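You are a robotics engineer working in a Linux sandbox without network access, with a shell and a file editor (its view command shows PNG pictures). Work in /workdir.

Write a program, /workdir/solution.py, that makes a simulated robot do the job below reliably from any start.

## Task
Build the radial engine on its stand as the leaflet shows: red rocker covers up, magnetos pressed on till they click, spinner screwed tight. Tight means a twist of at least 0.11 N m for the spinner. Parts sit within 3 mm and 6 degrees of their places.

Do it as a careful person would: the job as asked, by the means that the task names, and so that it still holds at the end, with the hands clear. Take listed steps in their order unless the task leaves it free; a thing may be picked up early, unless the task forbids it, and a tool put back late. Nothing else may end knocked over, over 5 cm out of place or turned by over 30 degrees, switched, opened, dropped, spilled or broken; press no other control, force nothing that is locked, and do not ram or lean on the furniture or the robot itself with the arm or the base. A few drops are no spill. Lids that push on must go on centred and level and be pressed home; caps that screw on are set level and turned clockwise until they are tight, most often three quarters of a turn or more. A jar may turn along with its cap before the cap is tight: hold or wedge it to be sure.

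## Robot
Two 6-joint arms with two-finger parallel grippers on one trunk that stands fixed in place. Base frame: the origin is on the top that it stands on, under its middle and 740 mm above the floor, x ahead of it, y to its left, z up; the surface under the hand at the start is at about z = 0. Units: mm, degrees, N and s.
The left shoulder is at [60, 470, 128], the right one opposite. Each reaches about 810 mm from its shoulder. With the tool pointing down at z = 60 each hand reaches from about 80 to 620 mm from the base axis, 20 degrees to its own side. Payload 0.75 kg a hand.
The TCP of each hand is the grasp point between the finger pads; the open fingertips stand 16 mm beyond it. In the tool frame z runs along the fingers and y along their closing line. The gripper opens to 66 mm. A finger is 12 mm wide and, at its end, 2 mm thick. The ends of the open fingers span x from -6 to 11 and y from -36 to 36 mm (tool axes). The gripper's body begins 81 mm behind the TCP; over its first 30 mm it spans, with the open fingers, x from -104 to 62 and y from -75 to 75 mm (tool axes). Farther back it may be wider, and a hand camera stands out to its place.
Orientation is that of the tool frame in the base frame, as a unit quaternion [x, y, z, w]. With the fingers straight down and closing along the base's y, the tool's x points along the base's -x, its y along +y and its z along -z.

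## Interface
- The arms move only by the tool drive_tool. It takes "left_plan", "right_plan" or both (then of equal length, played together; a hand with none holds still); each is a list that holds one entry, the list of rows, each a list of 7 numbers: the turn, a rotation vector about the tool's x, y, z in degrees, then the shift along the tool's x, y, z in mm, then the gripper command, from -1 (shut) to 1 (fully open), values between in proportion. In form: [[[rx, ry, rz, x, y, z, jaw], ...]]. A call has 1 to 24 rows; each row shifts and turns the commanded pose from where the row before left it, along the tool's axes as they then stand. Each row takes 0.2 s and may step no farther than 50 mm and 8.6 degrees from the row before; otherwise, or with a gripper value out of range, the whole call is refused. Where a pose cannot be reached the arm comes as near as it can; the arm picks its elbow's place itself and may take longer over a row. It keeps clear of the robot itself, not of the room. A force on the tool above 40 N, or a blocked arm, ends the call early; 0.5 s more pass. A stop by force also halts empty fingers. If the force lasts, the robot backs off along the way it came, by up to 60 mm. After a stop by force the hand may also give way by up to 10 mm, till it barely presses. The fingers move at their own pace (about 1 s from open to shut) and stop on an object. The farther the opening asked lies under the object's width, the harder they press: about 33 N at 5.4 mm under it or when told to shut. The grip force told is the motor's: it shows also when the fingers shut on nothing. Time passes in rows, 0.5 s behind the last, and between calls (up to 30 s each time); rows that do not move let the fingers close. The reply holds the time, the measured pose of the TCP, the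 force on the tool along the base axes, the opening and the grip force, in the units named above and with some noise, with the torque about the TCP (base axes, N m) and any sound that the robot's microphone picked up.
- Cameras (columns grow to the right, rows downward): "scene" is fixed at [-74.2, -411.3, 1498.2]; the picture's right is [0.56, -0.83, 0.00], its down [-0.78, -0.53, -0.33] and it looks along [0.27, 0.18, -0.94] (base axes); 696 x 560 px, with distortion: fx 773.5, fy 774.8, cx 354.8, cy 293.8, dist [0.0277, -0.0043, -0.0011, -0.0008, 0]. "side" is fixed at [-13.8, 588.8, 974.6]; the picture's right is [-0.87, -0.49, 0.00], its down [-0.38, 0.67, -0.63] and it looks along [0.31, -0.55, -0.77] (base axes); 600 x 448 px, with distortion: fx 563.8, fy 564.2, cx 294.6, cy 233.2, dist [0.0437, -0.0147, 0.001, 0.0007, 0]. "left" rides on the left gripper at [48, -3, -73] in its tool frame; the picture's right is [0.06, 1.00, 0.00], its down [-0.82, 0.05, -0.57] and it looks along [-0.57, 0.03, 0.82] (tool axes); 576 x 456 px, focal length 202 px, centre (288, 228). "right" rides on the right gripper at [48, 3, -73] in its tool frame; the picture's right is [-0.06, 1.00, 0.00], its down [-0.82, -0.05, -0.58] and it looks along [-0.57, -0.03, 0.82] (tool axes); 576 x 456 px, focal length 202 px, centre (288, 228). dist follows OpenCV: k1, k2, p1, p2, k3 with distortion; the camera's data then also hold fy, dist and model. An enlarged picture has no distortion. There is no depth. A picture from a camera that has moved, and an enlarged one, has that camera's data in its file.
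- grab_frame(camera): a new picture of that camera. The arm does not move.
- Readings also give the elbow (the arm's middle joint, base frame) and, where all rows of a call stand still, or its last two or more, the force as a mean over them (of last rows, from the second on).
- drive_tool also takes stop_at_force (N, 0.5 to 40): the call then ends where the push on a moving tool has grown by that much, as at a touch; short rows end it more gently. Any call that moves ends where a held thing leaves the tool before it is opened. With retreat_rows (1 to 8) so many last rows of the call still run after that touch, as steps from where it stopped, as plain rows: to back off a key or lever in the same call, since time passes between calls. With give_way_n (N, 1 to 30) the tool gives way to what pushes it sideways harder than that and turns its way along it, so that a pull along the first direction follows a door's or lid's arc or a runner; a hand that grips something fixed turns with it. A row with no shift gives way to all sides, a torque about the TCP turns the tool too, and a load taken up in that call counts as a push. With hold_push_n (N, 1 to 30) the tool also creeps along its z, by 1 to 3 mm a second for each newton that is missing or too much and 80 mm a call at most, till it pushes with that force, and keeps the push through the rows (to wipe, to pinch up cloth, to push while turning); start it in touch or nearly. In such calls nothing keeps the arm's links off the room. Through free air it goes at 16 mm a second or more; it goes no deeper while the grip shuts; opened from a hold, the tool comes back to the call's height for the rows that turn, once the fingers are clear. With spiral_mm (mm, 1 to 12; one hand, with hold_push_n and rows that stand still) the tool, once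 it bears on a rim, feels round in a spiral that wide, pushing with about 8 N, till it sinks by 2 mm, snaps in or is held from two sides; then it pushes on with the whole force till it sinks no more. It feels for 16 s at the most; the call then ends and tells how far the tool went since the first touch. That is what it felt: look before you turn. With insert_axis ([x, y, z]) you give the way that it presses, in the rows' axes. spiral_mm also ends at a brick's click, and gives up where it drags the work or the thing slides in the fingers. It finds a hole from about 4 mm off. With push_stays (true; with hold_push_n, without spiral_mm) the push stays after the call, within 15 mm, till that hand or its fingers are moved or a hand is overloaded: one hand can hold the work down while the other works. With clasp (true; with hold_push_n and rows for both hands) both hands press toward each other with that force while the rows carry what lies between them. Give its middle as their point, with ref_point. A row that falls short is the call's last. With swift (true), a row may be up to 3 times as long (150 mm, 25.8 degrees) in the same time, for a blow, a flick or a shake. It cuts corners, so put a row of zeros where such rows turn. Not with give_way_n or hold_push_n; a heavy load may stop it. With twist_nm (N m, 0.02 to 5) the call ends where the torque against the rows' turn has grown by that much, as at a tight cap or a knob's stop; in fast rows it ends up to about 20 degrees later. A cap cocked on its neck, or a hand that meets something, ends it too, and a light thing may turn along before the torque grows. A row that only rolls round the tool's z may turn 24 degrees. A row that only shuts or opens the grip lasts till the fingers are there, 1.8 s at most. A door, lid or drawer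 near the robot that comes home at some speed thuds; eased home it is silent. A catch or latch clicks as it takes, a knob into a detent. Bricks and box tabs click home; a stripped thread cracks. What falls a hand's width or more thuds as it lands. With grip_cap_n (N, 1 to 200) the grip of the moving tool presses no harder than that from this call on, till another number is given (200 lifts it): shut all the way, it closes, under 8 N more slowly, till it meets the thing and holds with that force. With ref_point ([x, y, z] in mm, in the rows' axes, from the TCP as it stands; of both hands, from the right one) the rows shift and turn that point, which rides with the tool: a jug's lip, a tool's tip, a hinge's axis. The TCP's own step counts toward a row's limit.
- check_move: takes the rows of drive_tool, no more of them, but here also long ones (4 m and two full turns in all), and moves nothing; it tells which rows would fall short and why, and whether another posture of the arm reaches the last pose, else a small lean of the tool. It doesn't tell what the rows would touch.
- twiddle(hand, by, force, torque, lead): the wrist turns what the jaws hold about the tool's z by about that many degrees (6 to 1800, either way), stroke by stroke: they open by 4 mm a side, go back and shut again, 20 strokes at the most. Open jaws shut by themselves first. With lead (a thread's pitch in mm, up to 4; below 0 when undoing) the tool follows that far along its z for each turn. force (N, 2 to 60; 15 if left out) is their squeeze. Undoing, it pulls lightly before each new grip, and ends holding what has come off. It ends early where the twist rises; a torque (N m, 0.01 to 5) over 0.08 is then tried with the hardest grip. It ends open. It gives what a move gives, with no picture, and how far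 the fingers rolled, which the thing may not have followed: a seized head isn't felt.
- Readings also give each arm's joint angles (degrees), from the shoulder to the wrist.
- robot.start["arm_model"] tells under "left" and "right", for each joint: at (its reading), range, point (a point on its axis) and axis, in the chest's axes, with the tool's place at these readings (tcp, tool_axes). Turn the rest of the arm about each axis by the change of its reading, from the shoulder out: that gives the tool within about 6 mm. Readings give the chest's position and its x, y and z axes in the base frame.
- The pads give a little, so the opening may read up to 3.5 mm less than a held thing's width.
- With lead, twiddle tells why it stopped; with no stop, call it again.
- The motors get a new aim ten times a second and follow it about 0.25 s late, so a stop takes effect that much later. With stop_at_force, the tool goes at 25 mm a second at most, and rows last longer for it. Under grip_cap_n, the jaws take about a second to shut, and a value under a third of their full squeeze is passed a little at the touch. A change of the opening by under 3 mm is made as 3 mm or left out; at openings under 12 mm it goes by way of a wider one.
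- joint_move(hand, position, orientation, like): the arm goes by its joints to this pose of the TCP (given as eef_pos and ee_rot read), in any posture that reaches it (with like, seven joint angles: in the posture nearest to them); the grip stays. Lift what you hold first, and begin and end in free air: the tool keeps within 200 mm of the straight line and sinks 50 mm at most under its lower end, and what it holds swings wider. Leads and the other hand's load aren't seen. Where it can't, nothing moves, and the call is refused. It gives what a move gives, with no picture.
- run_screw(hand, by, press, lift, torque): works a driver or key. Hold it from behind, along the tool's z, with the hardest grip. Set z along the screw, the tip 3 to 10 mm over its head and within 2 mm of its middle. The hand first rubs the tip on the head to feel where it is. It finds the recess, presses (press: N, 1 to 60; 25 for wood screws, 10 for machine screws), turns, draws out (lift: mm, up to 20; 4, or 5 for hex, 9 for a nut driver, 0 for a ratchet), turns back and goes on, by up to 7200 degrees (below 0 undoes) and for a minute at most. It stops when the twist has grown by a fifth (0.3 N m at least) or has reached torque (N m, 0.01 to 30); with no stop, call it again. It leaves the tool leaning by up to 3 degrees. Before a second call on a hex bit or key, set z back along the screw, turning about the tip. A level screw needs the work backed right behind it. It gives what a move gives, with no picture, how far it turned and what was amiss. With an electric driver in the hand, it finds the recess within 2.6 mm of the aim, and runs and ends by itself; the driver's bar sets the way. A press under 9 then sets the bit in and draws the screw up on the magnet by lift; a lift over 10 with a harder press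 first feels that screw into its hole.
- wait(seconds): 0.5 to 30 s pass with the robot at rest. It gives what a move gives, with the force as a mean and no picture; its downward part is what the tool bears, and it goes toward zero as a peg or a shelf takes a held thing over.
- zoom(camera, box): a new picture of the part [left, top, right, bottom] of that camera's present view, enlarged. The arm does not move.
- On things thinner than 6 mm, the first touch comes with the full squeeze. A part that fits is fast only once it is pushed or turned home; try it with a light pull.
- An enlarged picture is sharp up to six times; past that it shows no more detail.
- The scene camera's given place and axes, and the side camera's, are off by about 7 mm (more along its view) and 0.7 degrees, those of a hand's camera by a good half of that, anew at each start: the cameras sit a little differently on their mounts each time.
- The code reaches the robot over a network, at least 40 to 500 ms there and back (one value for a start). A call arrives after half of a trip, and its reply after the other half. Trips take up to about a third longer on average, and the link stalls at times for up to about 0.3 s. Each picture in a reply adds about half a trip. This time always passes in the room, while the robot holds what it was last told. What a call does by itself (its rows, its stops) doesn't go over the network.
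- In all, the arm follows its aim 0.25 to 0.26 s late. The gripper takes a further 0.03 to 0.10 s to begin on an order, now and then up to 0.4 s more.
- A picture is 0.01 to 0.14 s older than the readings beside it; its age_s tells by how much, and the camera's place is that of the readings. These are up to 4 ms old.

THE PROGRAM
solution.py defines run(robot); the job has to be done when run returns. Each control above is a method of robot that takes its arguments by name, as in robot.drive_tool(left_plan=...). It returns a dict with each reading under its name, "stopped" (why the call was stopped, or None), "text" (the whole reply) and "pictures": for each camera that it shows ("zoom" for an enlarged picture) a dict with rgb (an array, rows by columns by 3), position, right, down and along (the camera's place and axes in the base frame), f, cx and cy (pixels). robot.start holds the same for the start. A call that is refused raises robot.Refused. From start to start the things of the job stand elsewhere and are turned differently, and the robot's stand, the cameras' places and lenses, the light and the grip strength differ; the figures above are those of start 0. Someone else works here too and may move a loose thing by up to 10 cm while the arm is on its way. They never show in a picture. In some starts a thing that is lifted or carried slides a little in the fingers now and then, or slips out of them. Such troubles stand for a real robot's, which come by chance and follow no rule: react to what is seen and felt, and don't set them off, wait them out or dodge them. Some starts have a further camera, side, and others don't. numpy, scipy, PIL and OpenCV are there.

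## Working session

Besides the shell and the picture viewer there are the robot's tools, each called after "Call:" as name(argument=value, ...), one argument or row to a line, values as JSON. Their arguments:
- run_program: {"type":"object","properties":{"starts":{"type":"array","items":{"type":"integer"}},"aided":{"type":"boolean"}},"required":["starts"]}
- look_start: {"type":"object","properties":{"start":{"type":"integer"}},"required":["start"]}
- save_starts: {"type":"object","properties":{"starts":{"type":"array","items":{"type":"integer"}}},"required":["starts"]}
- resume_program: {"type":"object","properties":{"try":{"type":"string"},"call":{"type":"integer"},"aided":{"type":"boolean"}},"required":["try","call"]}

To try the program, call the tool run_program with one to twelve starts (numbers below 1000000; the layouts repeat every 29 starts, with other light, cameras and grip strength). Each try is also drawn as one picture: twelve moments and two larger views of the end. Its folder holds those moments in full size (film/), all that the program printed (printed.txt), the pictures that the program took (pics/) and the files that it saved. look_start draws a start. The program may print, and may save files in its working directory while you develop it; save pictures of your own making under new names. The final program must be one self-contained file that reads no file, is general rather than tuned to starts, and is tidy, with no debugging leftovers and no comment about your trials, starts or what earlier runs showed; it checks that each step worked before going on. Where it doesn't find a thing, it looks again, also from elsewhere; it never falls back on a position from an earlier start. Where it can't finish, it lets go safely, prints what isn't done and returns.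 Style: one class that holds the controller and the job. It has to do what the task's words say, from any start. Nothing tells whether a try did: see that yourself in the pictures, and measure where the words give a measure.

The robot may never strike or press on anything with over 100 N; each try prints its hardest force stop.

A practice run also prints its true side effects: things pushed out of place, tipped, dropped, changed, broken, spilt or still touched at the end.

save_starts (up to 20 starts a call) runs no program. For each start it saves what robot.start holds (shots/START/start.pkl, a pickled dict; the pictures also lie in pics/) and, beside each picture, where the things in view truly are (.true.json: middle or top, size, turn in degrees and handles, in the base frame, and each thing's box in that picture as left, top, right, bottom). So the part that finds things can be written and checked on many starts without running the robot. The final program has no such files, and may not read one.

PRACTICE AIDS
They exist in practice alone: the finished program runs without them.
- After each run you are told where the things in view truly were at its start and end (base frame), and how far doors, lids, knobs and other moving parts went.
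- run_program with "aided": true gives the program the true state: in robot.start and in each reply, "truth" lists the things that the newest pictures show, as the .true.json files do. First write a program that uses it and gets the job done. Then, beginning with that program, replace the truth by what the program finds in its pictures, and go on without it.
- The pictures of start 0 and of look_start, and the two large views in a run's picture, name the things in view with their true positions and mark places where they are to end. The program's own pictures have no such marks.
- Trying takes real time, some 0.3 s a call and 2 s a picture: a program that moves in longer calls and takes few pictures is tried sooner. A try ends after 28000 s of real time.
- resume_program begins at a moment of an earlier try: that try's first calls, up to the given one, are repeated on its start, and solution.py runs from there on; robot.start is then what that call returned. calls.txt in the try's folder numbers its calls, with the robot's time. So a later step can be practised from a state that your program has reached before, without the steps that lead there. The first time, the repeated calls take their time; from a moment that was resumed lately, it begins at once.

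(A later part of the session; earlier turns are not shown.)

```bash
cd /workdir && cat src/e_core.py
```

```text
# ---------------------------------------------------------------- the robot and the job

JOINTS = [0, 1, 3, 4, 5, 6]
FRICTION = np.array([0.13, 0.7, 0.4, 0.2, 0.22, 0.15])
SCATTER = np.array([0.05, 0.1, 0.1, 0.1, 0.1, 0.12])
OFFSETS, SAG, MOUNT, WANDER = (slice(k, k + 6) for k in (0, 6, 12, 18))
WANDER_SPREAD = spread(0.35, 0.35, 0.1, 0.1)
SLIDE_SPREAD = np.diag(np.r_[4, 1, 4, np.radians([3, 8, 3])] ** 2)
LEAST_STEP = np.r_[0.2, 0.2, 0.6, np.radians([0.2, 0.2, 0.3])]
UPPER_ARM = 306
ASTRAY = 1.5
DRAG = 7
HOVER, LOW, HIGH = 55, 60, SHAFT_TOP + 25
RELAY_COST = 8
SPARE_COSTS = {14: 0, 8: 1.5, 4: 4}
TIGHT = 0.13


class EngineBuilder:
    def __init__(self, robot):
        self.robot, self.reply = robot, robot.start
        self.state, self.doubt = np.zeros(0), np.zeros((0, 0))
        self.shapes = {kind: make_shape(entry.solids()) for kind, entry in KINDS.items()}
        self.finger_shapes = [make_shape(finger_solids(side)) for side in (-1, 1)]
        self.open_hand = make_shape([(corners + [0, 33 * side, 0], tone)
                                     for side in (-1, 1) for corners, tone in finger_solids(side)])
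        self.right, self.left = self.make_arm("right"), self.make_arm("left")
        self.parts, self.stand, self.stand_found, self.area = [], None, False, None
        self.last_seen, self.tried, self.twists, self.clicked = None, [], [], False

    # ------------------------------------------------------------ kinematics

    def make_arm(self, name):
        model, chest = self.reply["arm_model"][name], np.array(self.reply["chest position"])
        side = 1 if name == "right" else -1
        across, along = np.array([-0.0603 * side, 0.9982, 0]), np.array([-0.5735, -0.0347 * side, 0.8184])
        axes = np.array(model["axis"])[JOINTS]
        arm = Record(name=name, side=side, zero=np.array(model["at"])[JOINTS], limits=np.array(model["range"])[JOINTS],
                     axes=axes / np.linalg.norm(axes, axis=1)[:, None], pivots=np.array(model["point"])[JOINTS] + chest,
                     tool=frame(squared_up(model["tool_axes"]), model["tcp"] + chest),
                     mount=frame(squared_up([across, np.cross(along, across), along]), (47.8, 2.9 * side, -72.3)),
                     lag=np.c_[np.zeros(6), FRICTION], lag_doubt=np.array([np.diag([0.3, 0.25 * f]) ** 2 for f in FRICTION]),
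                     ways=np.zeros(6), opening=66.0, held=None, parked=False)
        arm.slots = self.new_slots(np.diag(np.r_[[0.7, 1.2, 1.5, 2, 2, 2], [0, 0.8, 0.8, 1, 1, 0], 2.5, 2.5, 4,
                                                 np.radians([0.35] * 3), np.sqrt(WANDER_SPREAD.diagonal())]) ** 2)
        self.read_joints(arm)
        arm.aim, arm.aim_joints, arm.last_look = self.forward(arm, arm.joints)[0], arm.joints, arm.joints
        return arm

    def forward(self, arm, joints):
        """The tool's pose as it would read at these joint angles, and its Jacobian for each degree."""
        pose, axes, pivots = np.eye(4), np.empty((6, 3)), np.empty((6, 3))
        for k in range(6):
            axes[k], pivots[k] = pose[:3, :3] @ arm.axes[k], moved(pose, arm.pivots[k])
            rotation = cv2.Rodrigues(arm.axes[k] * np.radians(joints[k] - arm.zero[k]))[0]
            pose = pose @ frame(rotation, arm.pivots[k] - rotation @ arm.pivots[k])
        pose = pose @ arm.tool
        return pose, np.radians(np.c_[np.cross(axes, pose[:3, 3] - pivots), axes].T)

    def solve(self, arm, goal, joints, pose_at=None):
        """The joint angles near these that bring the tool to goal, or None."""
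        for _ in range(25):
            pose, jacobian = self.forward(arm, joints)
            if pose_at:
                pose = pose_at(arm, joints)
            miss = np.r_[goal[:3, 3] - pose[:3, 3], Rotation.from_matrix(goal[:3, :3] @ pose[:3, :3].T).as_rotvec()]
            step = np.linalg.lstsq(jacobian, miss, rcond=None)[0]
            joints = joints + step * min(1, 20 / (np.abs(step).max() + 1e-9))
            if np.abs(step).max() < 0.003:
                return joints
        return None

    def read_joints(self, arm):
        pose = frame(Rotation.from_quat(self.reply[arm.name + "_ee_rot"]).as_matrix(), self.reply[arm.name + "_eef_pos"])
        told = np.array(self.reply[arm.name + "_joint angles"])[JOINTS]
        solved = self.solve(arm, pose, told)
        arm.joints = told if solved is None else solved

    def posture(self, arm, goal, seed=None, margin=1.0):
        """Joint angles, elbow up or near seed, that truly bring the tool to goal; None if there are none within the limits,
        or if the elbow would swing out behind the shoulder over the table's edge."""
        wrist = moved(goal, [0, 0, -200]) - arm.pivots[1]
        if np.linalg.norm(wrist) > 600 - margin:
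            return None
        waist = np.degrees(np.arctan2(wrist[1], wrist[0]))
        elbow_up = np.array([waist, 15, 85, 0, 80, wrapped(waist - heading(goal) + 180)])
        joints = self.solve(arm, goal, elbow_up if seed is None else seed, self.tool_pose)
        if joints is None:
            return None
        if seed is None:
            joints[5] = wrapped(joints[5])
        within = ((joints > arm.limits[:, 0] + margin) & (joints < arm.limits[:, 1] - margin)).all()
        elbow_out = -arm.side * np.sin(np.radians(joints[0])) * np.sin(np.radians(min(0, joints[1] + 11))) * UPPER_ARM
        return joints if within and elbow_out < 75 - 4 * margin else None

    # ------------------------------------------------------------ the filter

    def new_slots(self, covariance):
        slots = len(self.state) + np.arange(len(covariance))
        self.state = np.r_[self.state, np.zeros(len(covariance))]
        self.doubt = np.pad(self.doubt, (0, len(covariance)))
        self.doubt[np.ix_(slots, slots)] = covariance
        return slots

    def tool_pose(self, arm, joints=None, state=None):
        """Where the tool truly is: the joints have offsets, sag under their load and wander a little."""
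        joints = arm.joints if joints is None else joints
        errors = (self.state if state is None else state)[arm.slots]
        load = np.degrees(self.forward(arm, joints)[1][2]) / 500
        return self.forward(arm, joints + errors[OFFSETS] + errors[SAG] * load)[0] @ twist(errors[WANDER])

    def camera_pose(self, arm, state=None):
        state = self.state if state is None else state
        return self.tool_pose(arm, state=state) @ arm.mount @ twist(state[arm.slots][MOUNT])

    def own_pose(self, part, state=None):
        """A part's pose in the axes of what bears it: the room, a tool or the stand."""
        return part.anchor @ twist((self.state if state is None else state)[part.slots])

    def pose(self, part, state=None):
        own = self.own_pose(part, state)
        if part.bearer is None:
            return own
        return (self.pose(part.bearer, state) if part.bearer is self.stand else self.tool_pose(part.bearer, state=state)) @ own

    def new_part(self, kind, pose, covariance):
        part = Record(kind=kind, traits=KINDS[kind], shape=self.shapes[kind], slots=self.new_slots(covariance), bearer=None,
                      anchor=pose, home=None)
        self.parts.append(part)
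        return part

    def fitted(self):
        return [part for part in self.parts if part.bearer is self.stand]

    def forget(self, part):
        self.parts = [other for other in self.parts if other is not part]

    def lose(self, part, how):
        """Gives up a part's place, so that it is sought anew."""
        self.last_seen = self.pose(part)[:2, 3]
        self.forget(part)
        self.left.held = self.right.held = None
        raise Stuck(f"the {part.kind} {how}")

    def put(self, part, bearer, pose, covariance):
        """Forgets what was known of a part's place, and starts anew from this."""
        part.bearer, part.anchor = bearer, pose
        self.state[part.slots] = self.doubt[part.slots] = self.doubt[:, part.slots] = 0
        self.doubt[np.ix_(part.slots, part.slots)] = covariance

    def play(self, part, across, along, tilt, spin):
        """A spread for this part. The spin of a smooth round one is of no account."""
        return spread(across, along, tilt, 0.01 if part.traits.smooth else spin)

    def loosen(self, part, covariance):
        self.doubt[np.ix_(part.slots, part.slots)] += covariance

    def let_wander(self, arm):
        kept = np.exp(-np.abs(arm.joints - arm.last_look).sum() / 25)
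        slots, arm.last_look = arm.slots[WANDER], arm.joints
        self.state[slots] *= kept
        self.doubt[slots] *= kept
        self.doubt[:, slots] *= kept
        self.doubt[np.ix_(slots, slots)] += (1 - kept ** 2) * WANDER_SPREAD

    def sensitivity(self, seen_at, slots, state):
        """How the twist of the pose seen_at(state) changes with these slots of the state."""
        back, gains = inverse(seen_at(state)), np.zeros((6, len(state)))
        for slot in slots:
            nudged = state.copy()
            nudged[slot] += 1e-4
            gains[:, slot] = untwist(back @ seen_at(nudged)) * 1e4
        return gains

    def absorb(self, seen_at, slots, seen, rest, noise):
        """The iterated Kalman update for one fitted pose."""
        state = self.state
        for _ in range(3):
            gains = self.sensitivity(seen_at, slots, state)
            surprise = rest - untwist(inverse(seen) @ seen_at(state)) + gains @ (state - self.state)
            gain = self.doubt @ gains.T @ np.linalg.inv(gains @ self.doubt @ gains.T + noise)
            state = self.state + gain @ surprise
        doubt = self.doubt - gain @ gains @ self.doubt
        self.state, self.doubt = state, (doubt + doubt.T) / 2

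    # ------------------------------------------------------------ looking with a hand's camera

    def zoom_on(self, arm, points):
        """An enlarged picture of the hand's camera that holds these points of the room."""
        whole = self.robot.start["pictures"][arm.name]
        size = np.array(whole["rgb"].shape[1::-1])
        local = moved(inverse(self.camera_pose(arm)), points)
        pixels = project(whole, local[local[:, 2] > 20]).clip(0, size)
        low, high = np.percentile(pixels, (0.5, 99.5), axis=0)
        half = size / 2 * np.clip(((high - low) / size).max(), 1 / 6, 1)
        centre = np.clip((low + high) / 2, half, size - half)
        box = [int(round(v)) for v in np.r_[centre - half, centre + half]]
        return dict(self.robot.zoom(camera=arm.name, box=box)["pictures"]["zoom"])

    def bodies(self, arm, first):
        view = inverse(self.camera_pose(arm))
        tool, half = view @ self.tool_pose(arm), self.reply[arm.name + "_grip_width"] / 2
        fingers = [(shape, tool @ shift(y=side * half)) for shape, side in zip(self.finger_shapes, (-1, 1))]
        others = [part for part in self.parts if part is not first and (self.stand_found or part.bearer is not self.stand)]
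        return [(part.shape, view @ self.pose(part)) for part in [first] + others] + fingers

    def measure(self, arm, part, picture):
        """Fits a part to a picture, as expected and as if it had been displaced. A match goes into the filter."""
        def seen_at(state):
            return inverse(self.camera_pose(arm, state)) @ self.pose(part, state)

        slots = np.r_[arm.slots, part.slots, self.stand.slots if part.bearer is self.stand else []].astype(int)
        expected, bodies = seen_at(self.state), self.bodies(arm, part)
        ray = (inverse(expected)[:3, 3] - part.shape.middle) * part.traits.size_doubt
        floor = spread(0.08, 0.08, 0.06, 0.06)
        floor[:3, :3] += np.outer(ray, ray)
        gains = self.sensitivity(seen_at, slots, self.state)
        prior = gains @ self.doubt @ gains.T + floor
        if part is arm.held:
            displaced = carried_over(inverse(self.own_pose(part)) @ shift(*PAD), SLIDE_SPREAD)
        else:
            displaced = self.play(part, *((6, 0.3, 0.3, 6) if part.bearer is None else (2, 4, 5, 5)))
        displaced = displaced + spread(0, 0, 0, part.traits.twirl)
        fit, other = fit_shape(picture, bodies, prior), fit_shape(picture, bodies, prior + displaced)
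        score, other_score = (each.score if each else 0 for each in (fit, other))
        if max(score, other_score) < (part.traits.least_score if part.bearer is None else FAINT):
            return False
        if other_score > score + 0.025:
            fit = other
            self.loosen(part, displaced)
        self.absorb(seen_at, slots, expected @ twist(fit.twist), fit.rest, fit.doubt + floor)
        return True

    def look(self, arm, parts, margin=4.0):
        """Measures these parts in one picture. Tells for each whether it was there."""
        self.let_wander(arm)
        points = np.vstack([moved(self.pose(part), part.shape.points[::8]) for part in parts])
        picture = self.zoom_on(arm, np.vstack([points + margin * way for way in block([-1, 1], [-1, 1], [0])]))
        return [self.measure(arm, part, picture) for part in parts]

    def calibrate_camera(self, arm):
        """Finds how the camera sits on the hand, from the open fingers."""
        def seen_at(state):
            return inverse(arm.mount @ twist(state[arm.slots][MOUNT]))

        tips = moved(self.tool_pose(arm), block([-20, 30], [-55, 55], [-10, 25]))
        picture, slots = self.zoom_on(arm, tips), arm.slots[MOUNT]
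        gains = self.sensitivity(seen_at, slots, self.state)
        fit = fit_shape(picture, [(self.open_hand, seen_at(self.state))], gains @ self.doubt @ gains.T)
        if fit and fit.score > 0.3:
            self.absorb(seen_at, slots, seen_at(self.state) @ twist(fit.twist), fit.rest, fit.doubt + spread(0.3, 0.3, 0.2, 0.2))

    # ------------------------------------------------------------ moving

    def take_reply(self, reply):
        self.reply = reply
        self.clicked |= any(word in str(reply.get("heard")) for word in ("snap", "click"))
        for arm in (self.right, self.left):
            self.read_joints(arm)
        return not reply["stopped"]

    def rows(self, arm, poses):
        steps = [untwist(inverse(before) @ pose) for before, pose in zip([arm.aim] + poses, poses)]
        return [[float(v) for v in np.r_[np.degrees(step[3:]), step[:3], arm.opening / 33 - 1]] for step in steps]

    def drive(self, arm, poses, **options):
        """Plays these commanded poses, one a row. False if the call was stopped."""
        rows, arm.aim = self.rows(arm, poses), poses[-1]
        for first in range(0, len(rows), 24):
            if not self.take_reply(self.robot.drive_tool(**{arm.name + "_plan": [rows[first:first + 24]]}, **options)):
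                self.reset_aim(arm)
                self.check_grip(arm)
                return False
        self.check_grip(arm)
        return True

    def check_grip(self, arm):
        if arm.held and self.reply[arm.name + "_grip_width"] < arm.held.traits.width / 2:
            self.lose(arm.held, "slipped out of the fingers")

    def reset_aim(self, arm):
        arm.aim, arm.aim_joints, arm.ways = self.forward(arm, arm.joints)[0], arm.joints, np.zeros(6)

    def renew_aim(self, arm):
        """Tells the arm outright the pose that the rows are reckoned from; a push or a shortfall leaves that uncertain."""
        with contextlib.suppress(self.robot.Refused):
            self.take_reply(self.robot.joint_move(
                hand=arm.name, position=list(arm.aim[:3, 3]), like=self.reply[arm.name + "_joint angles"],
                orientation=list(Rotation.from_matrix(arm.aim[:3, :3]).as_quat())))

    def path(self, arm, start, end, count):
        """Commanded poses from one set of joint angles to another. Up and down, the TCP goes straight."""
        poses = [self.forward(arm, joints)[0] for joints in np.linspace(start, end, count + 1)]
        if np.linalg.norm(poses[-1][:2, 3] - poses[0][:2, 3]) > 60:
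            return poses
        return [frame(pose[:3, :3], place) for pose, place in zip(poses, np.linspace(poses[0][:3, 3], poses[-1][:3, 3], count + 1))]

    def paced_path(self, arm, start, end, pace):
        samples = self.path(arm, start, end, 8)
        steps = np.array([untwist(inverse(before) @ pose) for before, pose in zip(samples, samples[1:])])
        rows = max(np.linalg.norm(steps[:, :3], axis=1).max() / pace, np.degrees(np.linalg.norm(steps[:, 3:], axis=1).max()) / 7.5)
        return self.path(arm, start, end, max(1, int(np.ceil(8 * rows))))[1:]

    def move_joints(self, arm, targets, pace, free):
        """Moves through these joint angles, leading each joint by what its load and its friction hold back."""
        poses, joints = [], arm.joints
        for target in targets:
            ways = np.sign(target - joints) * (np.abs(target - joints) > 0.02)
            aimed = np.clip(target + arm.lag[:, 0] + ways * arm.lag[:, 1], arm.limits[:, 0] + 0.5, arm.limits[:, 1] - 0.5)
            poses += self.paced_path(arm, arm.aim_joints, aimed, pace)
            joints, arm.aim_joints, arm.ways = target, aimed, ways
        start = arm.joints
        if not self.drive(arm, poses):
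            raise Stuck("a move was cut short: " + self.reply["stopped"])
        if free and np.abs(joints - arm.joints).max() > ASTRAY:
            self.renew_aim(arm)
        travel = np.abs(arm.joints - start)[:5].sum()
        arm.lag_doubt += np.outer(SCATTER, [0.5, 0.12])[:, None] ** 2 * np.eye(2) * (0.5 + travel / 2)
        for k in np.nonzero(ways)[0] if free else []:
            row = np.array([1, ways[k]])
            gain = arm.lag_doubt[k] @ row / (row @ arm.lag_doubt[k] @ row + SCATTER[k] ** 2)
            arm.lag[k] += gain * np.clip(joints[k] - arm.joints[k], -0.8, 0.8)
            arm.lag_doubt[k] -= np.outer(gain, row @ arm.lag_doubt[k])
        arm.lag[:, 1] = arm.lag[:, 1].clip(0.3 * FRICTION, 2.5 * FRICTION)

    def go(self, arm, *goals, pace=30.0, free=True):
        """Moves the tool through these true poses. Through free air, that also shows how its joints lag."""
        targets = [arm.joints]
        for goal in goals:
            near = np.abs(untwist(inverse(self.tool_pose(arm, targets[-1])) @ goal) / [60, 60, 60, 0.2, 0.2, 0.2]).max() < 1
            targets.append(self.posture(arm, goal, targets[-1] if near else None))
            if targets[-1] is None:
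                raise Stuck("a pose is out of reach")
        self.move_joints(arm, targets[1:], pace, free)

    def miss(self, arm, goal, point):
        """The shift that a point riding with the tool lacks of where goal would have it, and the turn that is lacking."""
        pose = self.tool_pose(arm)
        return np.r_[moved(goal, point) - moved(pose, point), Rotation.from_matrix(goal[:3, :3] @ pose[:3, :3].T).as_rotvec()]

    def steer(self, arm, step, point):
        """Shifts a point riding with the tool, and turns the tool, a little. A joint turns back only where that is worth it."""
        pose, jacobian = self.forward(arm, arm.joints)
        jacobian[:3] += np.cross(jacobian[3:].T, pose[:3, :3] @ point).T
        turns = np.linalg.solve(jacobian, step)
        moving = (turns * arm.ways > 0) | (np.linalg.norm(jacobian * turns / LEAST_STEP[:, None], axis=0) > 1)
        aimed = arm.aim_joints + moving * (turns + (np.sign(turns) - arm.ways) * 0.75 * arm.lag[:, 1])
        poses = self.paced_path(arm, arm.aim_joints, aimed, 4)
        arm.aim_joints, arm.ways = aimed, np.where(moving, np.sign(turns), arm.ways)
        return self.drive(arm, poses)

    def lower(self, arm, goal, point, height, stride, slack=0.0, push=4.0):
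        """Steers a point riding with the tool down to this height over where goal has it, heeding no sideways miss
        within slack. False where it is blocked: there the aim has run ahead by push mm, and more than friction resists."""
        ahead, miss = 0.0, self.miss(arm, goal, point)
        while -miss[2] > height + 0.5:
            drop = min(stride, max(-miss[2] - height, 1.5)) if ahead < 2.5 else 1.5
            aside = miss[:2] * max(0, 1 - slack / np.linalg.norm(miss[:2]))
            force = self.reply[arm.name + "_ft_force"][2]
            if ahead > push + (0 if force > DRAG else 4) or (ahead > 0 and force > DRAG + 2.5 * push):
                return False
            if not self.steer(arm, np.r_[0.6 * aside, -drop, 0.5 * miss[3:]], point):
                return False
            before, miss = miss, self.miss(arm, goal, point)
            ahead = max(0.0, ahead + drop - 1.1 * max(0.0, miss[2] - before[2]))
        return True

    def rest(self, arm):
        """Aims at where the arm is, so that it no longer presses."""
        joints = arm.joints
        self.move_joints(arm, [joints], 20, False)
        if np.abs(arm.joints - joints).max() > ASTRAY:
            self.renew_aim(arm)

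    def press(self, arm, force, **options):
        """Lets the arm push straight down with this force, then rest."""
        lower = self.solve(arm, shift(z=-10) @ self.tool_pose(arm), arm.joints, self.tool_pose)
        way = (inverse(self.forward(arm, arm.joints)[0]) @ self.forward(arm, lower)[0])[:3, 3]
        self.drive(arm, [arm.aim] * 3, hold_push_n=force, insert_axis=list(way / np.linalg.norm(way)), **options)
        self.reset_aim(arm)

    def set_jaws(self, arm, opening):
        """Works the fingers, which then hold nothing that is known."""
        arm.opening, arm.held = float(np.clip(opening, 0, 66)), None
        self.drive(arm, [arm.aim])
```

```bash
cd /workdir && cat src/f_plan.py
```

```text
    # ------------------------------------------------------------ choosing a hold

    def obstacles(self, place, without):
        """Points on the other parts and on the robot's own feet and trunk, near a place."""
        foot = lathe([(105, 10)] + [(70, z) for z in range(30, 200, 15)])
        points = np.vstack([moved(self.pose(part), part.shape.cloud) for part in self.parts if part is not without]
                           + [foot + [*arm.pivots[0][:2], 0] for arm in (self.left, self.right)]
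                           + [lathe([(30, z) for z in range(0, 300, 15)])])
        return points[np.hypot(*(points[:, :2] - place[:2, 3]).T) < 230]

    def gaps(self, part, pose):
        """How far the points of a part that lay so would be from other things."""
        return KDTree(np.vstack([self.obstacles(pose, part), [0, 0, 0]])).query(moved(pose, part.shape.cloud))[0]

    def hand_cost(self, tool, solids, points):
        """Grows as the hand comes near other things or stands out beyond the place of work; infinite where it would hit."""
        x, y, z = moved(tool, np.vstack([corners for corners, _ in solids])).T
        local, gap = moved(inverse(tool), points[points[:, 2] > z.min() - 0.5]), 12.0
        for corners, faces in solids:
            near = local[((local > corners.min(0) - gap) & (local < corners.max(0) + gap)).all(1)]
            if len(near):
                gap = min(gap, (near @ faces[:, :3].T + faces[:, 3]).max(1).min())
        beyond = np.array([(x - z / 2).max() - self.area.front, self.area.right - y.min()]).clip(0)
        return np.inf if gap < 0.5 else 5 / (gap + 0.5) + ((beyond / 10) ** 2).sum()

    def reaches(self, arm, tool, headroom, margin=4):
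        return all(self.posture(arm, shift(z=height) @ tool, margin=margin) is not None for height in (0, headroom))

    def body_cost(self, arm, tool):
        """Near the robot's feet, asks it how much nearer and lower than this the hand could come. Infinite if hardly at all."""
        inward = min((np.r_[foot - tool[:2, 3], 0] for foot in (arm.pivots[0][:2], np.zeros(2))), key=np.linalg.norm)
        if np.linalg.norm(inward) > 240:
            return 0
        for margin, cost in ((9, 0), (4, 1.5)):
            joints = self.posture(arm, shift(*(inward / np.linalg.norm(inward) - [0, 0, 1]) * margin) @ tool)
            if joints is not None:
                rows = self.rows(arm, self.path(arm, arm.aim_joints, joints, 6)[1:])
                if "fall short" not in self.robot.check_move(**{arm.name + "_plan": [rows]})["text"]:
                    return cost
        return np.inf

    def setback_cost(self, tool):
        """Grows once more than one attempt at this step has failed with the tool much like this."""
        alike = sum(np.exp(-((untwist(inverse(other) @ tool) / [40, 40, 40, 0.35, 0.35, 0.35]) ** 2).sum()) for other in self.tried)
        return 2 * max(0, alike - 1)

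    def best_spin(self, arm, grip, limit, place, spins, solids, points, headroom):
        """The cost and the angle of the best way to turn a hold about the upright axis of a place, if it is under the limit."""
        tools, best = {spin: place @ turn("z", spin) @ grip for spin in spins}, (limit, 0)
        costs = {spin: self.hand_cost(tool, solids, points) + self.setback_cost(tool) for spin, tool in tools.items()}
        for spin, cost in sorted(costs.items(), key=lambda entry: entry[1]):
            if cost < best[0] and self.reaches(arm, tools[spin], headroom):
                best = min(best, (cost + self.body_cost(arm, tools[spin]), spin))
        return best if best[0] < limit else (np.inf, 0)

    def plan(self, arm, part, here, seat):
        """The best hold and opening to take a part with from here and bring it to a seat, and the seat turned to suit.
        None if there is none."""
        def room(place, spins, spare, headroom):
            solids = [(corners, ConvexHull(corners).equations) for corners in hand_solids(min(66, part.traits.width + spare))]
            return place, spins, solids, self.obstacles(place, part), headroom

        starts = {spare: room(here, ROUND if part.traits.round else [0], spare, HOVER) for spare in SPARE_COSTS}
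        end = room(self.seat_pose(seat), seat.spins, 7, seat.gates[0].top + 22)
        best, limit = None, np.inf
        for grip, hold_cost in part.traits.holds:
            setting, seat_spin = self.best_spin(arm, grip, limit - hold_cost, *end)
            for spare, start in starts.items():
                cost = hold_cost + setting + SPARE_COSTS[spare]
                taking, spin = self.best_spin(arm, grip, limit - cost, *start) if cost < limit else (np.inf, 0)
                if taking < np.inf:
                    limit = cost + taking
                    best = Record(cost=limit, grip=turn("z", spin) @ grip, opening=min(66, part.traits.width + spare),
                                  seat=Record(**{**vars(seat), "pose": seat.pose @ turn("z", seat_spin - spin)}))
        return best

    def seat_pose(self, seat):
        return seat.pose if seat.base is None else self.pose(seat.base) @ seat.pose

    # ------------------------------------------------------------ travelling

    def hang(self, arm, tool):
        """How far the fingers, or what they hold, reach below the TCP."""
        points = moved(self.own_pose(arm.held), arm.held.shape.corners) if arm.held else np.zeros((0, 3))
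        return -(np.vstack([points, block([-6, 11], [-36, 36], [16])]) @ tool[2, :3]).min()

    def aloft(self, arm, tool, level):
        """A pose over this one that clears the level; nearer to the shoulder, farther or turned where the arm needs that."""
        raised = shift(*tool[:2, 3], max(tool[2, 3], level + self.hang(arm, tool)))
        inward = np.r_[arm.pivots[0][:2] - tool[:2, 3], 0]
        for drawn, spin in itertools.product(sorted(range(-90, 200, 15), key=abs), (0, -5, 5)):
            pose = shift(*inward / np.linalg.norm(inward) * drawn) @ raised @ turn("z", spin) @ frame(tool[:3, :3])
            if self.posture(arm, pose, margin=2) is not None:
                return pose
        raise Stuck("a way is out of reach")

    def climb(self, arm, tool, height):
        """The highest pose that the arm reaches within this height straight over another; a list of one or none."""
        poses = (shift(z=up) @ tool for up in np.arange(height, 0, -5))
        return list(itertools.islice((pose for pose in poses if self.posture(arm, pose, margin=2) is not None), 1))

    def rise(self, arm, height, pace, free=False):
        for pose in self.climb(arm, self.tool_pose(arm), height):
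            self.go(arm, pose, pace=pace, free=free)

    def way_up(self, arm, tool, level):
        """Poses from this one to one that clears the level; straight up as far as that goes."""
        top = self.aloft(arm, tool, level)
        drawn = np.linalg.norm(top[:2, 3] - tool[:2, 3]) > 1
        return (self.climb(arm, tool, top[2, 3] - tool[2, 3]) if drawn else []) + [top]

    def travel(self, arm, goal):
        """Takes the tool to goal, over the engine if that is near the way. The other hand makes room first."""
        self.park(self.left if arm is self.right else self.right)
        self.fly(arm, goal)
        arm.parked = False

    def fly(self, arm, goal):
        start = self.tool_pose(arm)
        if np.abs(untwist(inverse(start) @ goal) / [25, 25, 25, 0.2, 0.2, 0.2]).max() < 1:
            self.go(arm, goal)
            return
        low = [self.posture(arm, self.aloft(arm, pose, LOW)) for pose in (start, goal)]
        way = np.array([pose[:2, 3] for pose in self.path(arm, *low, 20)])
        level = LOW if self.stand_found and np.hypot(*(way - self.pose(self.stand)[:2, 3]).T).min() > 230 else HIGH
        self.go(arm, *self.way_up(arm, start, level), *reversed(self.way_up(arm, goal, level)), goal)

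    def park(self, arm):
        if not arm.parked:
            self.fly(arm, shift(290, -420 * arm.side, 260) @ DOWN)
            arm.parked = True

    # ------------------------------------------------------------ searching

    def overview(self, arm, x, y, yaw):
        """Brings a hand's camera high over a place, or as near as it can come, and maps the colours below."""
        tool = self.aloft(arm, shift(x, y, 400) @ turn("z", yaw) @ turn("y", 3) @ DOWN @ shift(-48, 0, 73), 0)
        self.travel(arm, tool)
        self.let_wander(arm)
        width = self.robot.start["pictures"][arm.name]["rgb"].shape[1]
        pictures = [self.robot.zoom(camera=arm.name, box=[left, 0, left + width // 2, CLEAR_ROWS])["pictures"]["zoom"]
                    for left in (0, width // 2)]
        return colour_maps(pictures, self.camera_pose(arm))

    def free_cells(self):
        """The cells where a loose part could lie."""
        taken = np.zeros(GRID.shape[:2], np.uint8)
        for part in self.parts if self.stand_found else []:
            cells = np.round((moved(self.pose(part), part.shape.cloud)[:, :2] - GRID[0, 0]) / CELL).astype(int)
            taken[tuple(cells.clip(0, np.array(taken.shape) - 1).T)] = 1
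        free = cv2.distanceTransform(1 - taken, cv2.DIST_L2, 3) > 10 / CELL
        for arm in (self.left, self.right):
            free &= np.linalg.norm(GRID - arm.pivots[0][:2], axis=2) > 125
        return free & (GRID[..., 0] > 90) & (GRID[..., 0] < 540)

    def guesses(self, maps, kind, near, radius):
        """Poses on the mats where a part of this kind may lie, the likeliest first."""
        headings = [0] if KINDS[kind].round else range(0, 180, 4) if kind == "propeller" else range(0, 360, 8)
        scores, angles = np.array([mark_scores(view, MARKS[kind], headings) for view in maps]).transpose(1, 0, 2, 3)
        best = cv2.GaussianBlur(scores.max(0), (0, 0), 0.8) / (1 + (np.linalg.norm(GRID - near, axis=2) / radius) ** 6)
        for _ in range(COUNTS.get(kind, 1) + 3):
            i, j = np.unravel_index((best * self.free_cells()).argmax(), best.shape)
            if best[i, j] < 0.07:
                return
            yield shift(*GRID[i, j]) @ turn("z", angles[scores[:, i, j].argmax(), i, j])
            best[np.linalg.norm(GRID - GRID[i, j], axis=2) < 16] = 0

    def find_stand(self):
        """Finds the stand by its colours or, if it was moved during the work, with all that it bears round its last place.
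        Looks at it from several sides, which also shows the errors of the right arm."""
        stand = self.stand = self.stand or self.new_part("stand", shift(), np.zeros((6, 6)))
        stand.shape = make_shape(stand_solids() + [(moved(self.own_pose(part), corners), tone)
                                                   for part in self.fitted() for corners, tone in part.shape.solids])
        steps = sorted(block([-70, 0, 70], [-70, 0, 70], [0]), key=np.linalg.norm)
        around = [] if stand.home is None else [shift(*step) @ stand.home for step in steps]
        for x, y in ((300, -220), (380, -260), (230, -200), (300, -400)):
            maps = [self.overview(self.right, x, y, 0)]
            for pose in around or itertools.islice(self.guesses(maps, "stand", (x, y), 400), 1):
                self.put(stand, None, pose, spread(30, 0.3, 0.15, 11))
                if self.look(self.right, [stand], 25)[0]:
                    self.stand_found = all(self.look_at_stand(*view) for view in ((0, 0, 45), (70, 0, 30), (-40, 15, 25)))
                    break
            if self.stand_found:
                stand.home, stand.shape = self.pose(stand), self.shapes["stand"]
                return
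        raise Stuck("the stand is not to be found")

    def look_at_stand(self, yaw, tilt, clearance):
        above = shift(*self.pose(self.stand)[:2, 3], SHAFT_TOP + clearance + 16) @ turn("z", yaw) @ turn("y", -tilt) @ DOWN
        self.go(self.right, self.aloft(self.right, above, 0))
        return self.look(self.right, [self.stand], 12)[0]

    def is_there(self, part):
        """Looks at a part that is only guessed from close by. True if it is there, and is none of the known ones."""
        place = self.pose(part)[:2, 3]
        for arm, short in itertools.product((self.right, self.left), (30, 80, 130, 180, -20)):
            x, y = place - arm.pivots[0][:2]
            above = shift(*place, SHAFT_TOP + 41) @ turn("z", np.degrees(np.arctan2(y, x))) @ shift(-short) @ DOWN
            if self.reaches(arm, above, 0):
                arm.opening = 66
                with contextlib.suppress(Stuck):
                    self.travel(arm, above)
                    return self.look(arm, [part], 18)[0] and np.mean(self.gaps(part, self.pose(part)) < 2.5) < 0.15
        return False

    def missing(self, kind):
        return COUNTS.get(kind, 1) - sum(part.kind == kind for part in self.parts)

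    def search(self, views, near, radius, unevenness):
        """Looks from these places for the parts whose place is not known. They may lie so much off the level of the mats."""
        maps = [self.overview(*view) for view in views]
        for kind in filter(self.missing, MARKS):
            for pose in self.guesses(maps, kind, near, radius):
                part = self.new_part(kind, shift(z=MAT_TOP) @ pose, np.zeros((6, 6)))
                self.loosen(part, self.play(part, 5, unevenness, unevenness / 2, 8))
                if not self.is_there(part):
                    self.forget(part)
                if not self.missing(kind):
                    break

    def find_parts(self):
        """Searches till no part is missing: round where one was lost, all over the table, and once more from other sides."""
        (x, y), right = self.pose(self.stand)[:2, 3], self.right
        searches = [([(right, ahead, y + aside, 0) for ahead, aside in ((235, 120), (400, 60), (400, -240), (235, -240))],
                     (x, y), 520, 4 if self.area else 0.3),
                    ([(right, x - 60, y + 170, 40), (right, x + 90, y - 100, 60), (right, x - 40, y - 160, -50),
                      (self.left, x, y + 330, -30)], (x, y), 650, 4)]
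        if self.last_seen is not None:
            searches.insert(0, ([(right, *self.last_seen, 0)], self.last_seen, 160, 4))
        for search in searches:
            if any(map(self.missing, MARKS)):
                self.search(*search)
        self.last_seen = None

    def loose_parts(self, kind):
        """The parts of this kind that are still to be fitted."""
        def known():
            return [part for part in self.parts if part.kind == kind and part.bearer is None]

        if self.last_seen is not None or not known():
            self.find_parts()
        if not known():
            raise Stuck(f"no {kind} is to be found")
        return known()
```

```bash
cd /workdir && cat src/g_job.py
```

```text
    # ------------------------------------------------------------ taking and setting down

    def pick(self, arm, part, plan):
        arm.opening, grip = plan.opening, plan.grip
        self.tried += [self.pose(part) @ grip, self.seat_pose(plan.seat) @ grip]
        self.travel(arm, shift(z=HOVER) @ self.pose(part) @ grip)
        for height, margin in ((HOVER, 14), (22, 4)):
            if height < HOVER:
                self.go(arm, shift(z=height) @ self.pose(part) @ grip, pace=15)
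            if not self.look(arm, [part], margin)[0]:
                self.lose(part, "is not where it was")
        if self.posture(arm, self.pose(part) @ grip) is None:
            raise Stuck(f"the {part.kind} takes another hold")
        if not any(self.lower(arm, self.pose(part) @ grip, PAD, height, 6) for height in (0, 1, 2)):
            raise Stuck(f"the fingers do not come down to the {part.kind}")
        if self.reply[arm.name + "_ft_force"][2] > DRAG:
            self.rest(arm)
        self.set_jaws(arm, 0)
        if abs(self.reply[arm.name + "_grip_width"] - part.traits.width + 1) > 4:
            self.lose(part, "did not come well between the fingers")
        place = self.pose(part)
        if place[2, 3] < MAT_TOP + 5:
            part.home = shift(*place[:3, 3]) @ turn("z", heading(place))
        self.put(part, arm, inverse(self.tool_pose(arm)) @ place, self.play(part, 1, 0.7, 1.5, 2))
        arm.held = part
        self.rise(arm, 25, 10, free=True)
        self.look(arm, [part])

    def over_seat(self, part, seat, offset):
        """The tool's pose that has the held part this far from its seat, in the seat's axes."""
        return self.seat_pose(seat) @ shift(*offset) @ inverse(self.own_pose(part))

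    def offset(self, part, seat):
        return moved(inverse(self.seat_pose(seat)) @ self.pose(part), seat.point) - seat.point

    def is_home(self, part, seat, within):
        pose = inverse(self.seat_pose(seat)) @ self.pose(part)
        return (np.linalg.norm(self.offset(part, seat)) < within and (seat.guided or lean(pose) < 5)
                and (part.traits.round or abs(heading(pose)) < 4.5))

    def inspect(self, arm, part, spot):
        """Measures the held part over a free spot, where it stands out well."""
        self.travel(arm, shift(z=25) @ spot @ inverse(self.own_pose(part)))
        self.loosen(part, self.play(part, 1, 1, 2, 2))
        self.look(arm, [part])

    def set_down(self, arm, part, spot):
        self.inspect(arm, part, spot)
        self.lower(arm, spot @ inverse(self.own_pose(part)), self.own_pose(part)[:3, 3], -8, 3, push=3)
        self.rest(arm)
        pose = self.pose(part)
        self.set_jaws(arm, part.traits.width + 14)
        self.put(part, None, shift(*pose[:2, 3], spot[2, 3]) @ turn("z", heading(pose)), self.play(part, 5, 0.3, 0.2, 4))
        self.rise(arm, HOVER, 12)

    def lay_back(self, arm, part):
        """Sets the held part down where it came from or where another has lain, turned as the arm needs it."""
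        homes = [part.home] + [other.home for other in self.fitted()]
        for home, spin in itertools.product(homes, (0, -15, 15, -30, 30, -60, 60, -90, 90, 180)):
            spot = home @ turn("z", spin)
            tool = spot @ inverse(self.own_pose(part))
            unmoved = home is part.home and spin == 0
            if self.reaches(arm, tool, 40, 2) and (unmoved or self.gaps(part, spot).min() > 8):
                self.set_down(arm, part, spot)
                return
        raise Stuck(f"there is no place to lay the {part.kind}")

    def plan_relay(self, arm, part, seat):
        """The best way for this hand to lay a part where another has lain, for the right hand to take it; or None."""
        spots, best = [other.home for other in self.fitted()], None
        for spot in sorted(spots, key=lambda spot: max(distance(arm, spot), distance(self.right, spot)))[:4]:
            for spins in [ROUND] if part.traits.round else [[spin] for spin in range(0, 360, 45)]:
                first = self.plan(arm, part, self.pose(part), seat_on(None, spot, gate(10), spins=spins))
                second = first and self.gaps(part, first.seat.pose).min() > 10 and self.plan(self.right, part, first.seat.pose, seat)
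                if second and (best is None or first.cost + second.cost < best.cost):
                    best = Record(cost=first.cost + second.cost, arm=arm, plan=first)
            if best and best.cost < RELAY_COST:
                break
        return best

    def easiest_pair(self, parts, seats):
        """Which of several like parts goes to which seat next: one that sits badly, then near parts and far seats."""
        def cost(pair):
            part, seat = pair
            plan = self.plan(self.right, part, self.pose(part), seat)
            return ((min(plan.cost, 50) if plan else 60) - 100 * (self.pose(part)[2, 3] > MAT_TOP + 20)
                    + distance(self.right, self.pose(part)) / 100 - distance(self.right, self.seat_pose(seat)) / 10)

        return min(((part, seat) for part in parts for seat in seats), key=cost)

    def take(self, part, seat):
        """Gets a part into the right hand, laying it elsewhere first if that makes it much easier. Returns the plan for it."""
        plan = self.plan(self.right, part, self.pose(part), seat)
        if plan is None or plan.cost > RELAY_COST:
            self.withdraw()
            relay = self.plan_relay(self.left, part, seat) or self.plan_relay(self.right, part, seat)
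            if relay and (plan is None or relay.cost < plan.cost - 3):
                self.pick(relay.arm, part, relay.plan)
                self.set_down(relay.arm, part, relay.plan.seat.pose)
                self.park(self.left)
                plan = self.plan(self.right, part, self.pose(part), seat)
        if plan is None:
            self.stand_found = False
            self.lose(part, "is out of reach")
        self.pick(self.right, part, plan)
        return plan

    # ------------------------------------------------------------ fitting a part to the engine

    def look_at_engine(self, arm):
        """Measures the stand, and the topmost of the large parts on its shaft."""
        self.loosen(self.stand, spread(0.4, 0.01, 0.01, 0.25))
        fitted = {part.kind: part for part in self.fitted()}
        topmost = [fitted[kind] for kind in ("propeller", "nose", "cover") if kind in fitted][:1]
        return any(self.look(arm, [self.stand] + topmost))

    def check_engine(self, arm):
        self.stand_found = self.look_at_engine(arm)
        if not self.stand_found:
            raise Stuck("the stand is not where it was")

    def slid_since(self, part, before):
        """How far the held part has shifted at the pads, and pitched between them, since it had that pose in the tool."""
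        change = untwist(shift(*-PAD) @ self.own_pose(part) @ inverse(before) @ shift(*PAD))
        return np.array([np.linalg.norm(change[:3]), abs(np.degrees(change[4]))])

    def sink(self, arm, part, seat, height, stride, aside=None, push=4.0):
        """Lowers the held part to a height over its seat; it may find its own way unless an offset is given."""
        goal = self.over_seat(part, seat, (*((0, 0) if aside is None else aside), 0))
        return self.lower(arm, goal, moved(self.own_pose(part), seat.point), height, stride, 0.5 if aside is None else 0, push)

    def pass_gates(self, arm, part, seat, boldness, across):
        for entry in seat.gates:
            entered = self.offset(part, seat)[2] < entry.top - 1
            aside = None if entry.aside is None else np.multiply(entry.aside, 0 if entered else boldness) + (0, across)
            if entry is not seat.gates[0] and not self.sink(arm, part, seat, entry.top + 3, 7):
                return
            if entry is not seat.gates[0] and aside is not None and self.offset(part, seat)[2] > entry.passed:
                point = moved(self.own_pose(part), seat.point)
                self.steer(arm, self.miss(arm, self.over_seat(part, seat, (*aside, 0)), point) * [0.8, 0.8, 0, 0, 0, 0], point)
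            if not self.sink(arm, part, seat, entry.passed, 2.2, aside, entry.push):
                return
        if self.sink(arm, part, seat, 4, 5 if seat.guided else 3.5, push=min(4, seat.push)):
            self.sink(arm, part, seat, -0.3, 2.5, push=seat.push)

    def slide_on(self, arm, part, seat):
        """Takes a guided part down to its seat, feeling for the way where it is blocked. True once it is home."""
        for _ in range(4):
            self.pass_gates(arm, part, seat, 1, 0)
            height = self.offset(part, seat)[2]
            if height < 1.5 or self.clicked:
                return True
            self.press(arm, 5, spiral_mm=2)
            self.look(arm, [part])
            if self.offset(part, seat)[2] > height - 1:
                break
        return self.offset(part, seat)[2] < 2.2

    def ease_in(self, arm, part, seat):
        """Takes any other part down to its seat. Where it catches, it eases off and tries more to one side, then the other."""
        before, across = self.own_pose(part), 0
        for attempt in range(4):
            self.pass_gates(arm, part, seat, 1 + 0.5 * attempt, across)
            across = -np.copysign(0.7, across or self.offset(part, seat)[1])
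            self.rest(arm)
            self.look(arm, [part])
            if self.is_home(part, seat, 2.2):
                return True
            if (self.slid_since(part, before) > (1.5, 3)).any():
                break
        return False

    def insert(self, arm, part, plan):
        """Brings the held part onto its seat. False where that takes a new hold."""
        seat, first, blocked = plan.seat, plan.seat.gates[0], 0
        if part.traits.round:
            seat.pose = seat.pose @ turn("z", heading(plan.grip @ self.own_pose(part)))
        for _ in range(6):
            if blocked == 3 or (self.slid_since(part, inverse(plan.grip)) > (6, 11)).any():
                break
            if not blocked:
                self.travel(arm, self.aloft(arm, self.over_seat(part, seat, (*first.aside, first.top + 20)), HIGH))
                self.check_engine(arm)
            self.travel(arm, self.over_seat(part, seat, (*first.aside, first.top + 20)))
            self.go(arm, self.over_seat(part, seat, (*first.aside, first.top + 12)), pace=5)
            before = self.own_pose(part)
            self.loosen(part, self.play(part, 0.3, 0.3, 0.5, 0.5))
            self.look(arm, [part])
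            if (self.slid_since(part, before) > (1.5, 3)).any():
                self.inspect(arm, part, part.home)
                continue
            self.check_engine(arm)
            self.clicked = False
            if (self.slide_on if seat.guided else self.ease_in)(arm, part, seat):
                return True
            blocked += 1
            self.rise(arm, first.top + 20 - self.offset(part, seat)[2], 5)
            self.renew_aim(arm)
        return False

    def press_till_click(self, arm):
        for force in (15, 24, 30):
            if not self.clicked:
                self.press(arm, force)
        if not self.clicked:
            raise Stuck("the magneto does not click")

    def release(self, arm, part, seat):
        """Lets go of a part that was felt to be home, and looks at it. False if it is seen not to sit there."""
        self.rest(arm)
        self.set_jaws(arm, part.traits.width + 7)
        self.put(part, self.stand, inverse(self.pose(self.stand)) @ self.seat_pose(seat), self.play(part, 0.5, 1, 1, 2))
        sits = True
        for _ in range(2):
            self.rise(arm, 20, 8)
            self.renew_aim(arm)
            self.look_at_engine(arm)
            if self.look(arm, [part])[0]:
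                sits = self.is_home(part, seat, 4 if seat.guided else 2.5)
                if sits:
                    break
        return sits

    # ------------------------------------------------------------ the spinner

    def wind(self, arm):
        """Rolls the wrist clockwise, slowly where the twist rises, as far as it goes. True once the spinner is tight."""
        careful, strained = 0, 0
        while arm.joints[5] < 150 or (careful and arm.joints[5] < 168):
            poses = [arm.aim @ turn("z", angle) for angle in ((2.5,) if careful else (8, 16, 24))]
            ran = self.drive(arm, poses, **({} if careful else {"twist_nm": 0.1}))
            arm.aim_joints = self.solve(arm, arm.aim, arm.joints)
            self.twists.append(self.reply[arm.name + "_wrist_torque"][2])
            rise = self.twists[-1] - np.median(self.twists)
            strained = strained + 1 if rise > TIGHT else 0
            if strained >= 3 or (strained == 2 and rise > 2 * TIGHT):
                return True
            careful = 8 if not ran or rise > TIGHT / 2 else max(0, careful - 1)
        return False

    def screw_on(self, arm, part, seat):
        """Turns the spinner, which stands on its thread, stroke by stroke till it is tight."""
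        for _ in range(7):
            self.release(arm, part, seat)
            arm.opening = part.traits.width + 14
            self.move_joints(arm, [np.r_[arm.joints[:5], -165]], 20, True)
            self.look_at_engine(arm)
            centre = self.seat_pose(seat)[:3, 3] + [0, 0, 0.5]
            self.lower(arm, shift(*centre) @ turn("z", heading(self.tool_pose(arm)) + 180) @ part.traits.holds[0][0], PAD, 0, 4)
            self.set_jaws(arm, 0)
            if self.wind(arm):
                self.release(arm, part, seat)
                return
        raise Stuck("the spinner does not come tight")

    # ------------------------------------------------------------ the job

    def steps(self):
        """The leaflet: each kind of part with its seats."""
        def on_shaft(height, *gates, hollow=0, spins=ROUND):
            top = SHAFT_TOP - height - hollow
            return [seat_on(stand, shift(z=height), gate(top, min(18, top - 3)), *gates, spins=spins)]

        stand = self.stand
        yield "ring", [seat_on(stand, shift(z=34.2), gate(7), guided=False)]
        yield "drum", on_shaft(46)
        yield "cylinder", [seat_on(stand, turn("z", angle) @ shift(58, 0, 48), gate(20, 1.3, (1.4, 0), 2.5),
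                                   gate(15.8, 4.8, (-0.5, 0), 2.5), spins=[0], point=(-22, 0, 6), push=3, guided=False)
                           for angle in NOTCHES]
        yield "cover", on_shaft(69.3, gate(15, 4, None, 6), spins=[0])
        cover = next(part for part in self.fitted() if part.kind == "cover")
        yield "magneto", [seat_on(stand, turn("z", angle) @ shift(DOWEL_RADIUS, 0, 81), gate(12), push=12) for angle in DOWELS]
        yield "planet", [seat_on(cover, turn("z", angle) @ shift(PIN_RADIUS, 0, 19), gate(12)) for angle in PINS]
        yield "sun", on_shaft(88, gate(12, aside=None))
        yield "nose", on_shaft(88, gate(12, aside=None), hollow=23.7)
        yield "propeller", on_shaft(120, spins=(0, 180))
        yield "spinner", [seat_on(stand, shift(z=140.5), gate(9.5, 5))]

    def fit(self, part, seat):
        arm = self.right
        plan = self.take(part, seat)
        if not self.insert(arm, part, plan):
            raise Stuck(f"the {part.kind} does not go on in this hold")
        if part.kind == "magneto":
            self.press_till_click(arm)
        if part.kind == "spinner":
            self.screw_on(arm, part, plan.seat)
        elif not self.release(arm, part, plan.seat) and part.kind != "magneto":
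            self.put(part, None, self.pose(part), self.play(part, 1, 1, 1, 2))
            raise Stuck(f"the {part.kind} does not sit well")

    def free_hands(self):
        """Lays what the hands hold back where it came from, and opens them."""
        for arm in (self.left, self.right):
            if arm.held:
                self.lay_back(arm, arm.held)
            elif arm.opening == 0:
                self.set_jaws(arm, self.reply[arm.name + "_grip_width"] + 14)

    def persist(self, step, attempts):
        """Does a step with free hands, and again after each mishap. Returns what the step does."""
        for left in reversed(range(attempts)):
            try:
                self.free_hands()
                return step()
            except (Stuck, self.robot.Refused) as mishap:
                if not left:
                    raise Stuck(str(mishap)) from mishap
                print(f"Trying again: {mishap}.")

    def fit_one(self, kind, seats):
        """Fits a part of this kind to one of these seats. Returns the seats that are left."""
        if not self.stand_found:
            self.find_stand()
        parts = self.loose_parts(kind)
        self.park(self.left)
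        part, seat = self.easiest_pair(parts, seats)
        self.fit(part, seat)
        self.tried = []
        return [other for other in seats if other is not seat]

    def prepare(self):
        if not self.stand:
            for arm in (self.right, self.left):
                self.calibrate_camera(arm)
        if not self.stand_found:
            self.find_stand()
        self.find_parts()
        places = np.array([self.pose(part)[:2, 3] for part in self.parts])
        self.area = Record(front=places[:, 0].max() + 25, right=min(places[:, 1].min() - 15, self.right.pivots[0][1] - 125))

    def withdraw(self):
        for arm in (self.left, self.right):
            self.park(arm)

    def build(self):
        undone = [kind for kind in KINDS if kind != "stand"]
        try:
            self.persist(self.prepare, 2)
            for kind, seats in self.steps():
                while seats:
                    seats = self.persist(functools.partial(self.fit_one, kind, seats), 7)
                undone.remove(kind)
            print("The engine is built.")
        except Stuck as trouble:
            print(f"Giving up: {trouble}. Not done: {', '.join(undone)}.")
        try:
            self.persist(self.withdraw, 3)
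        except Stuck as trouble:
            print(f"The hands are not clear: {trouble}.")


def run(robot):
    EngineBuilder(robot).build()
```

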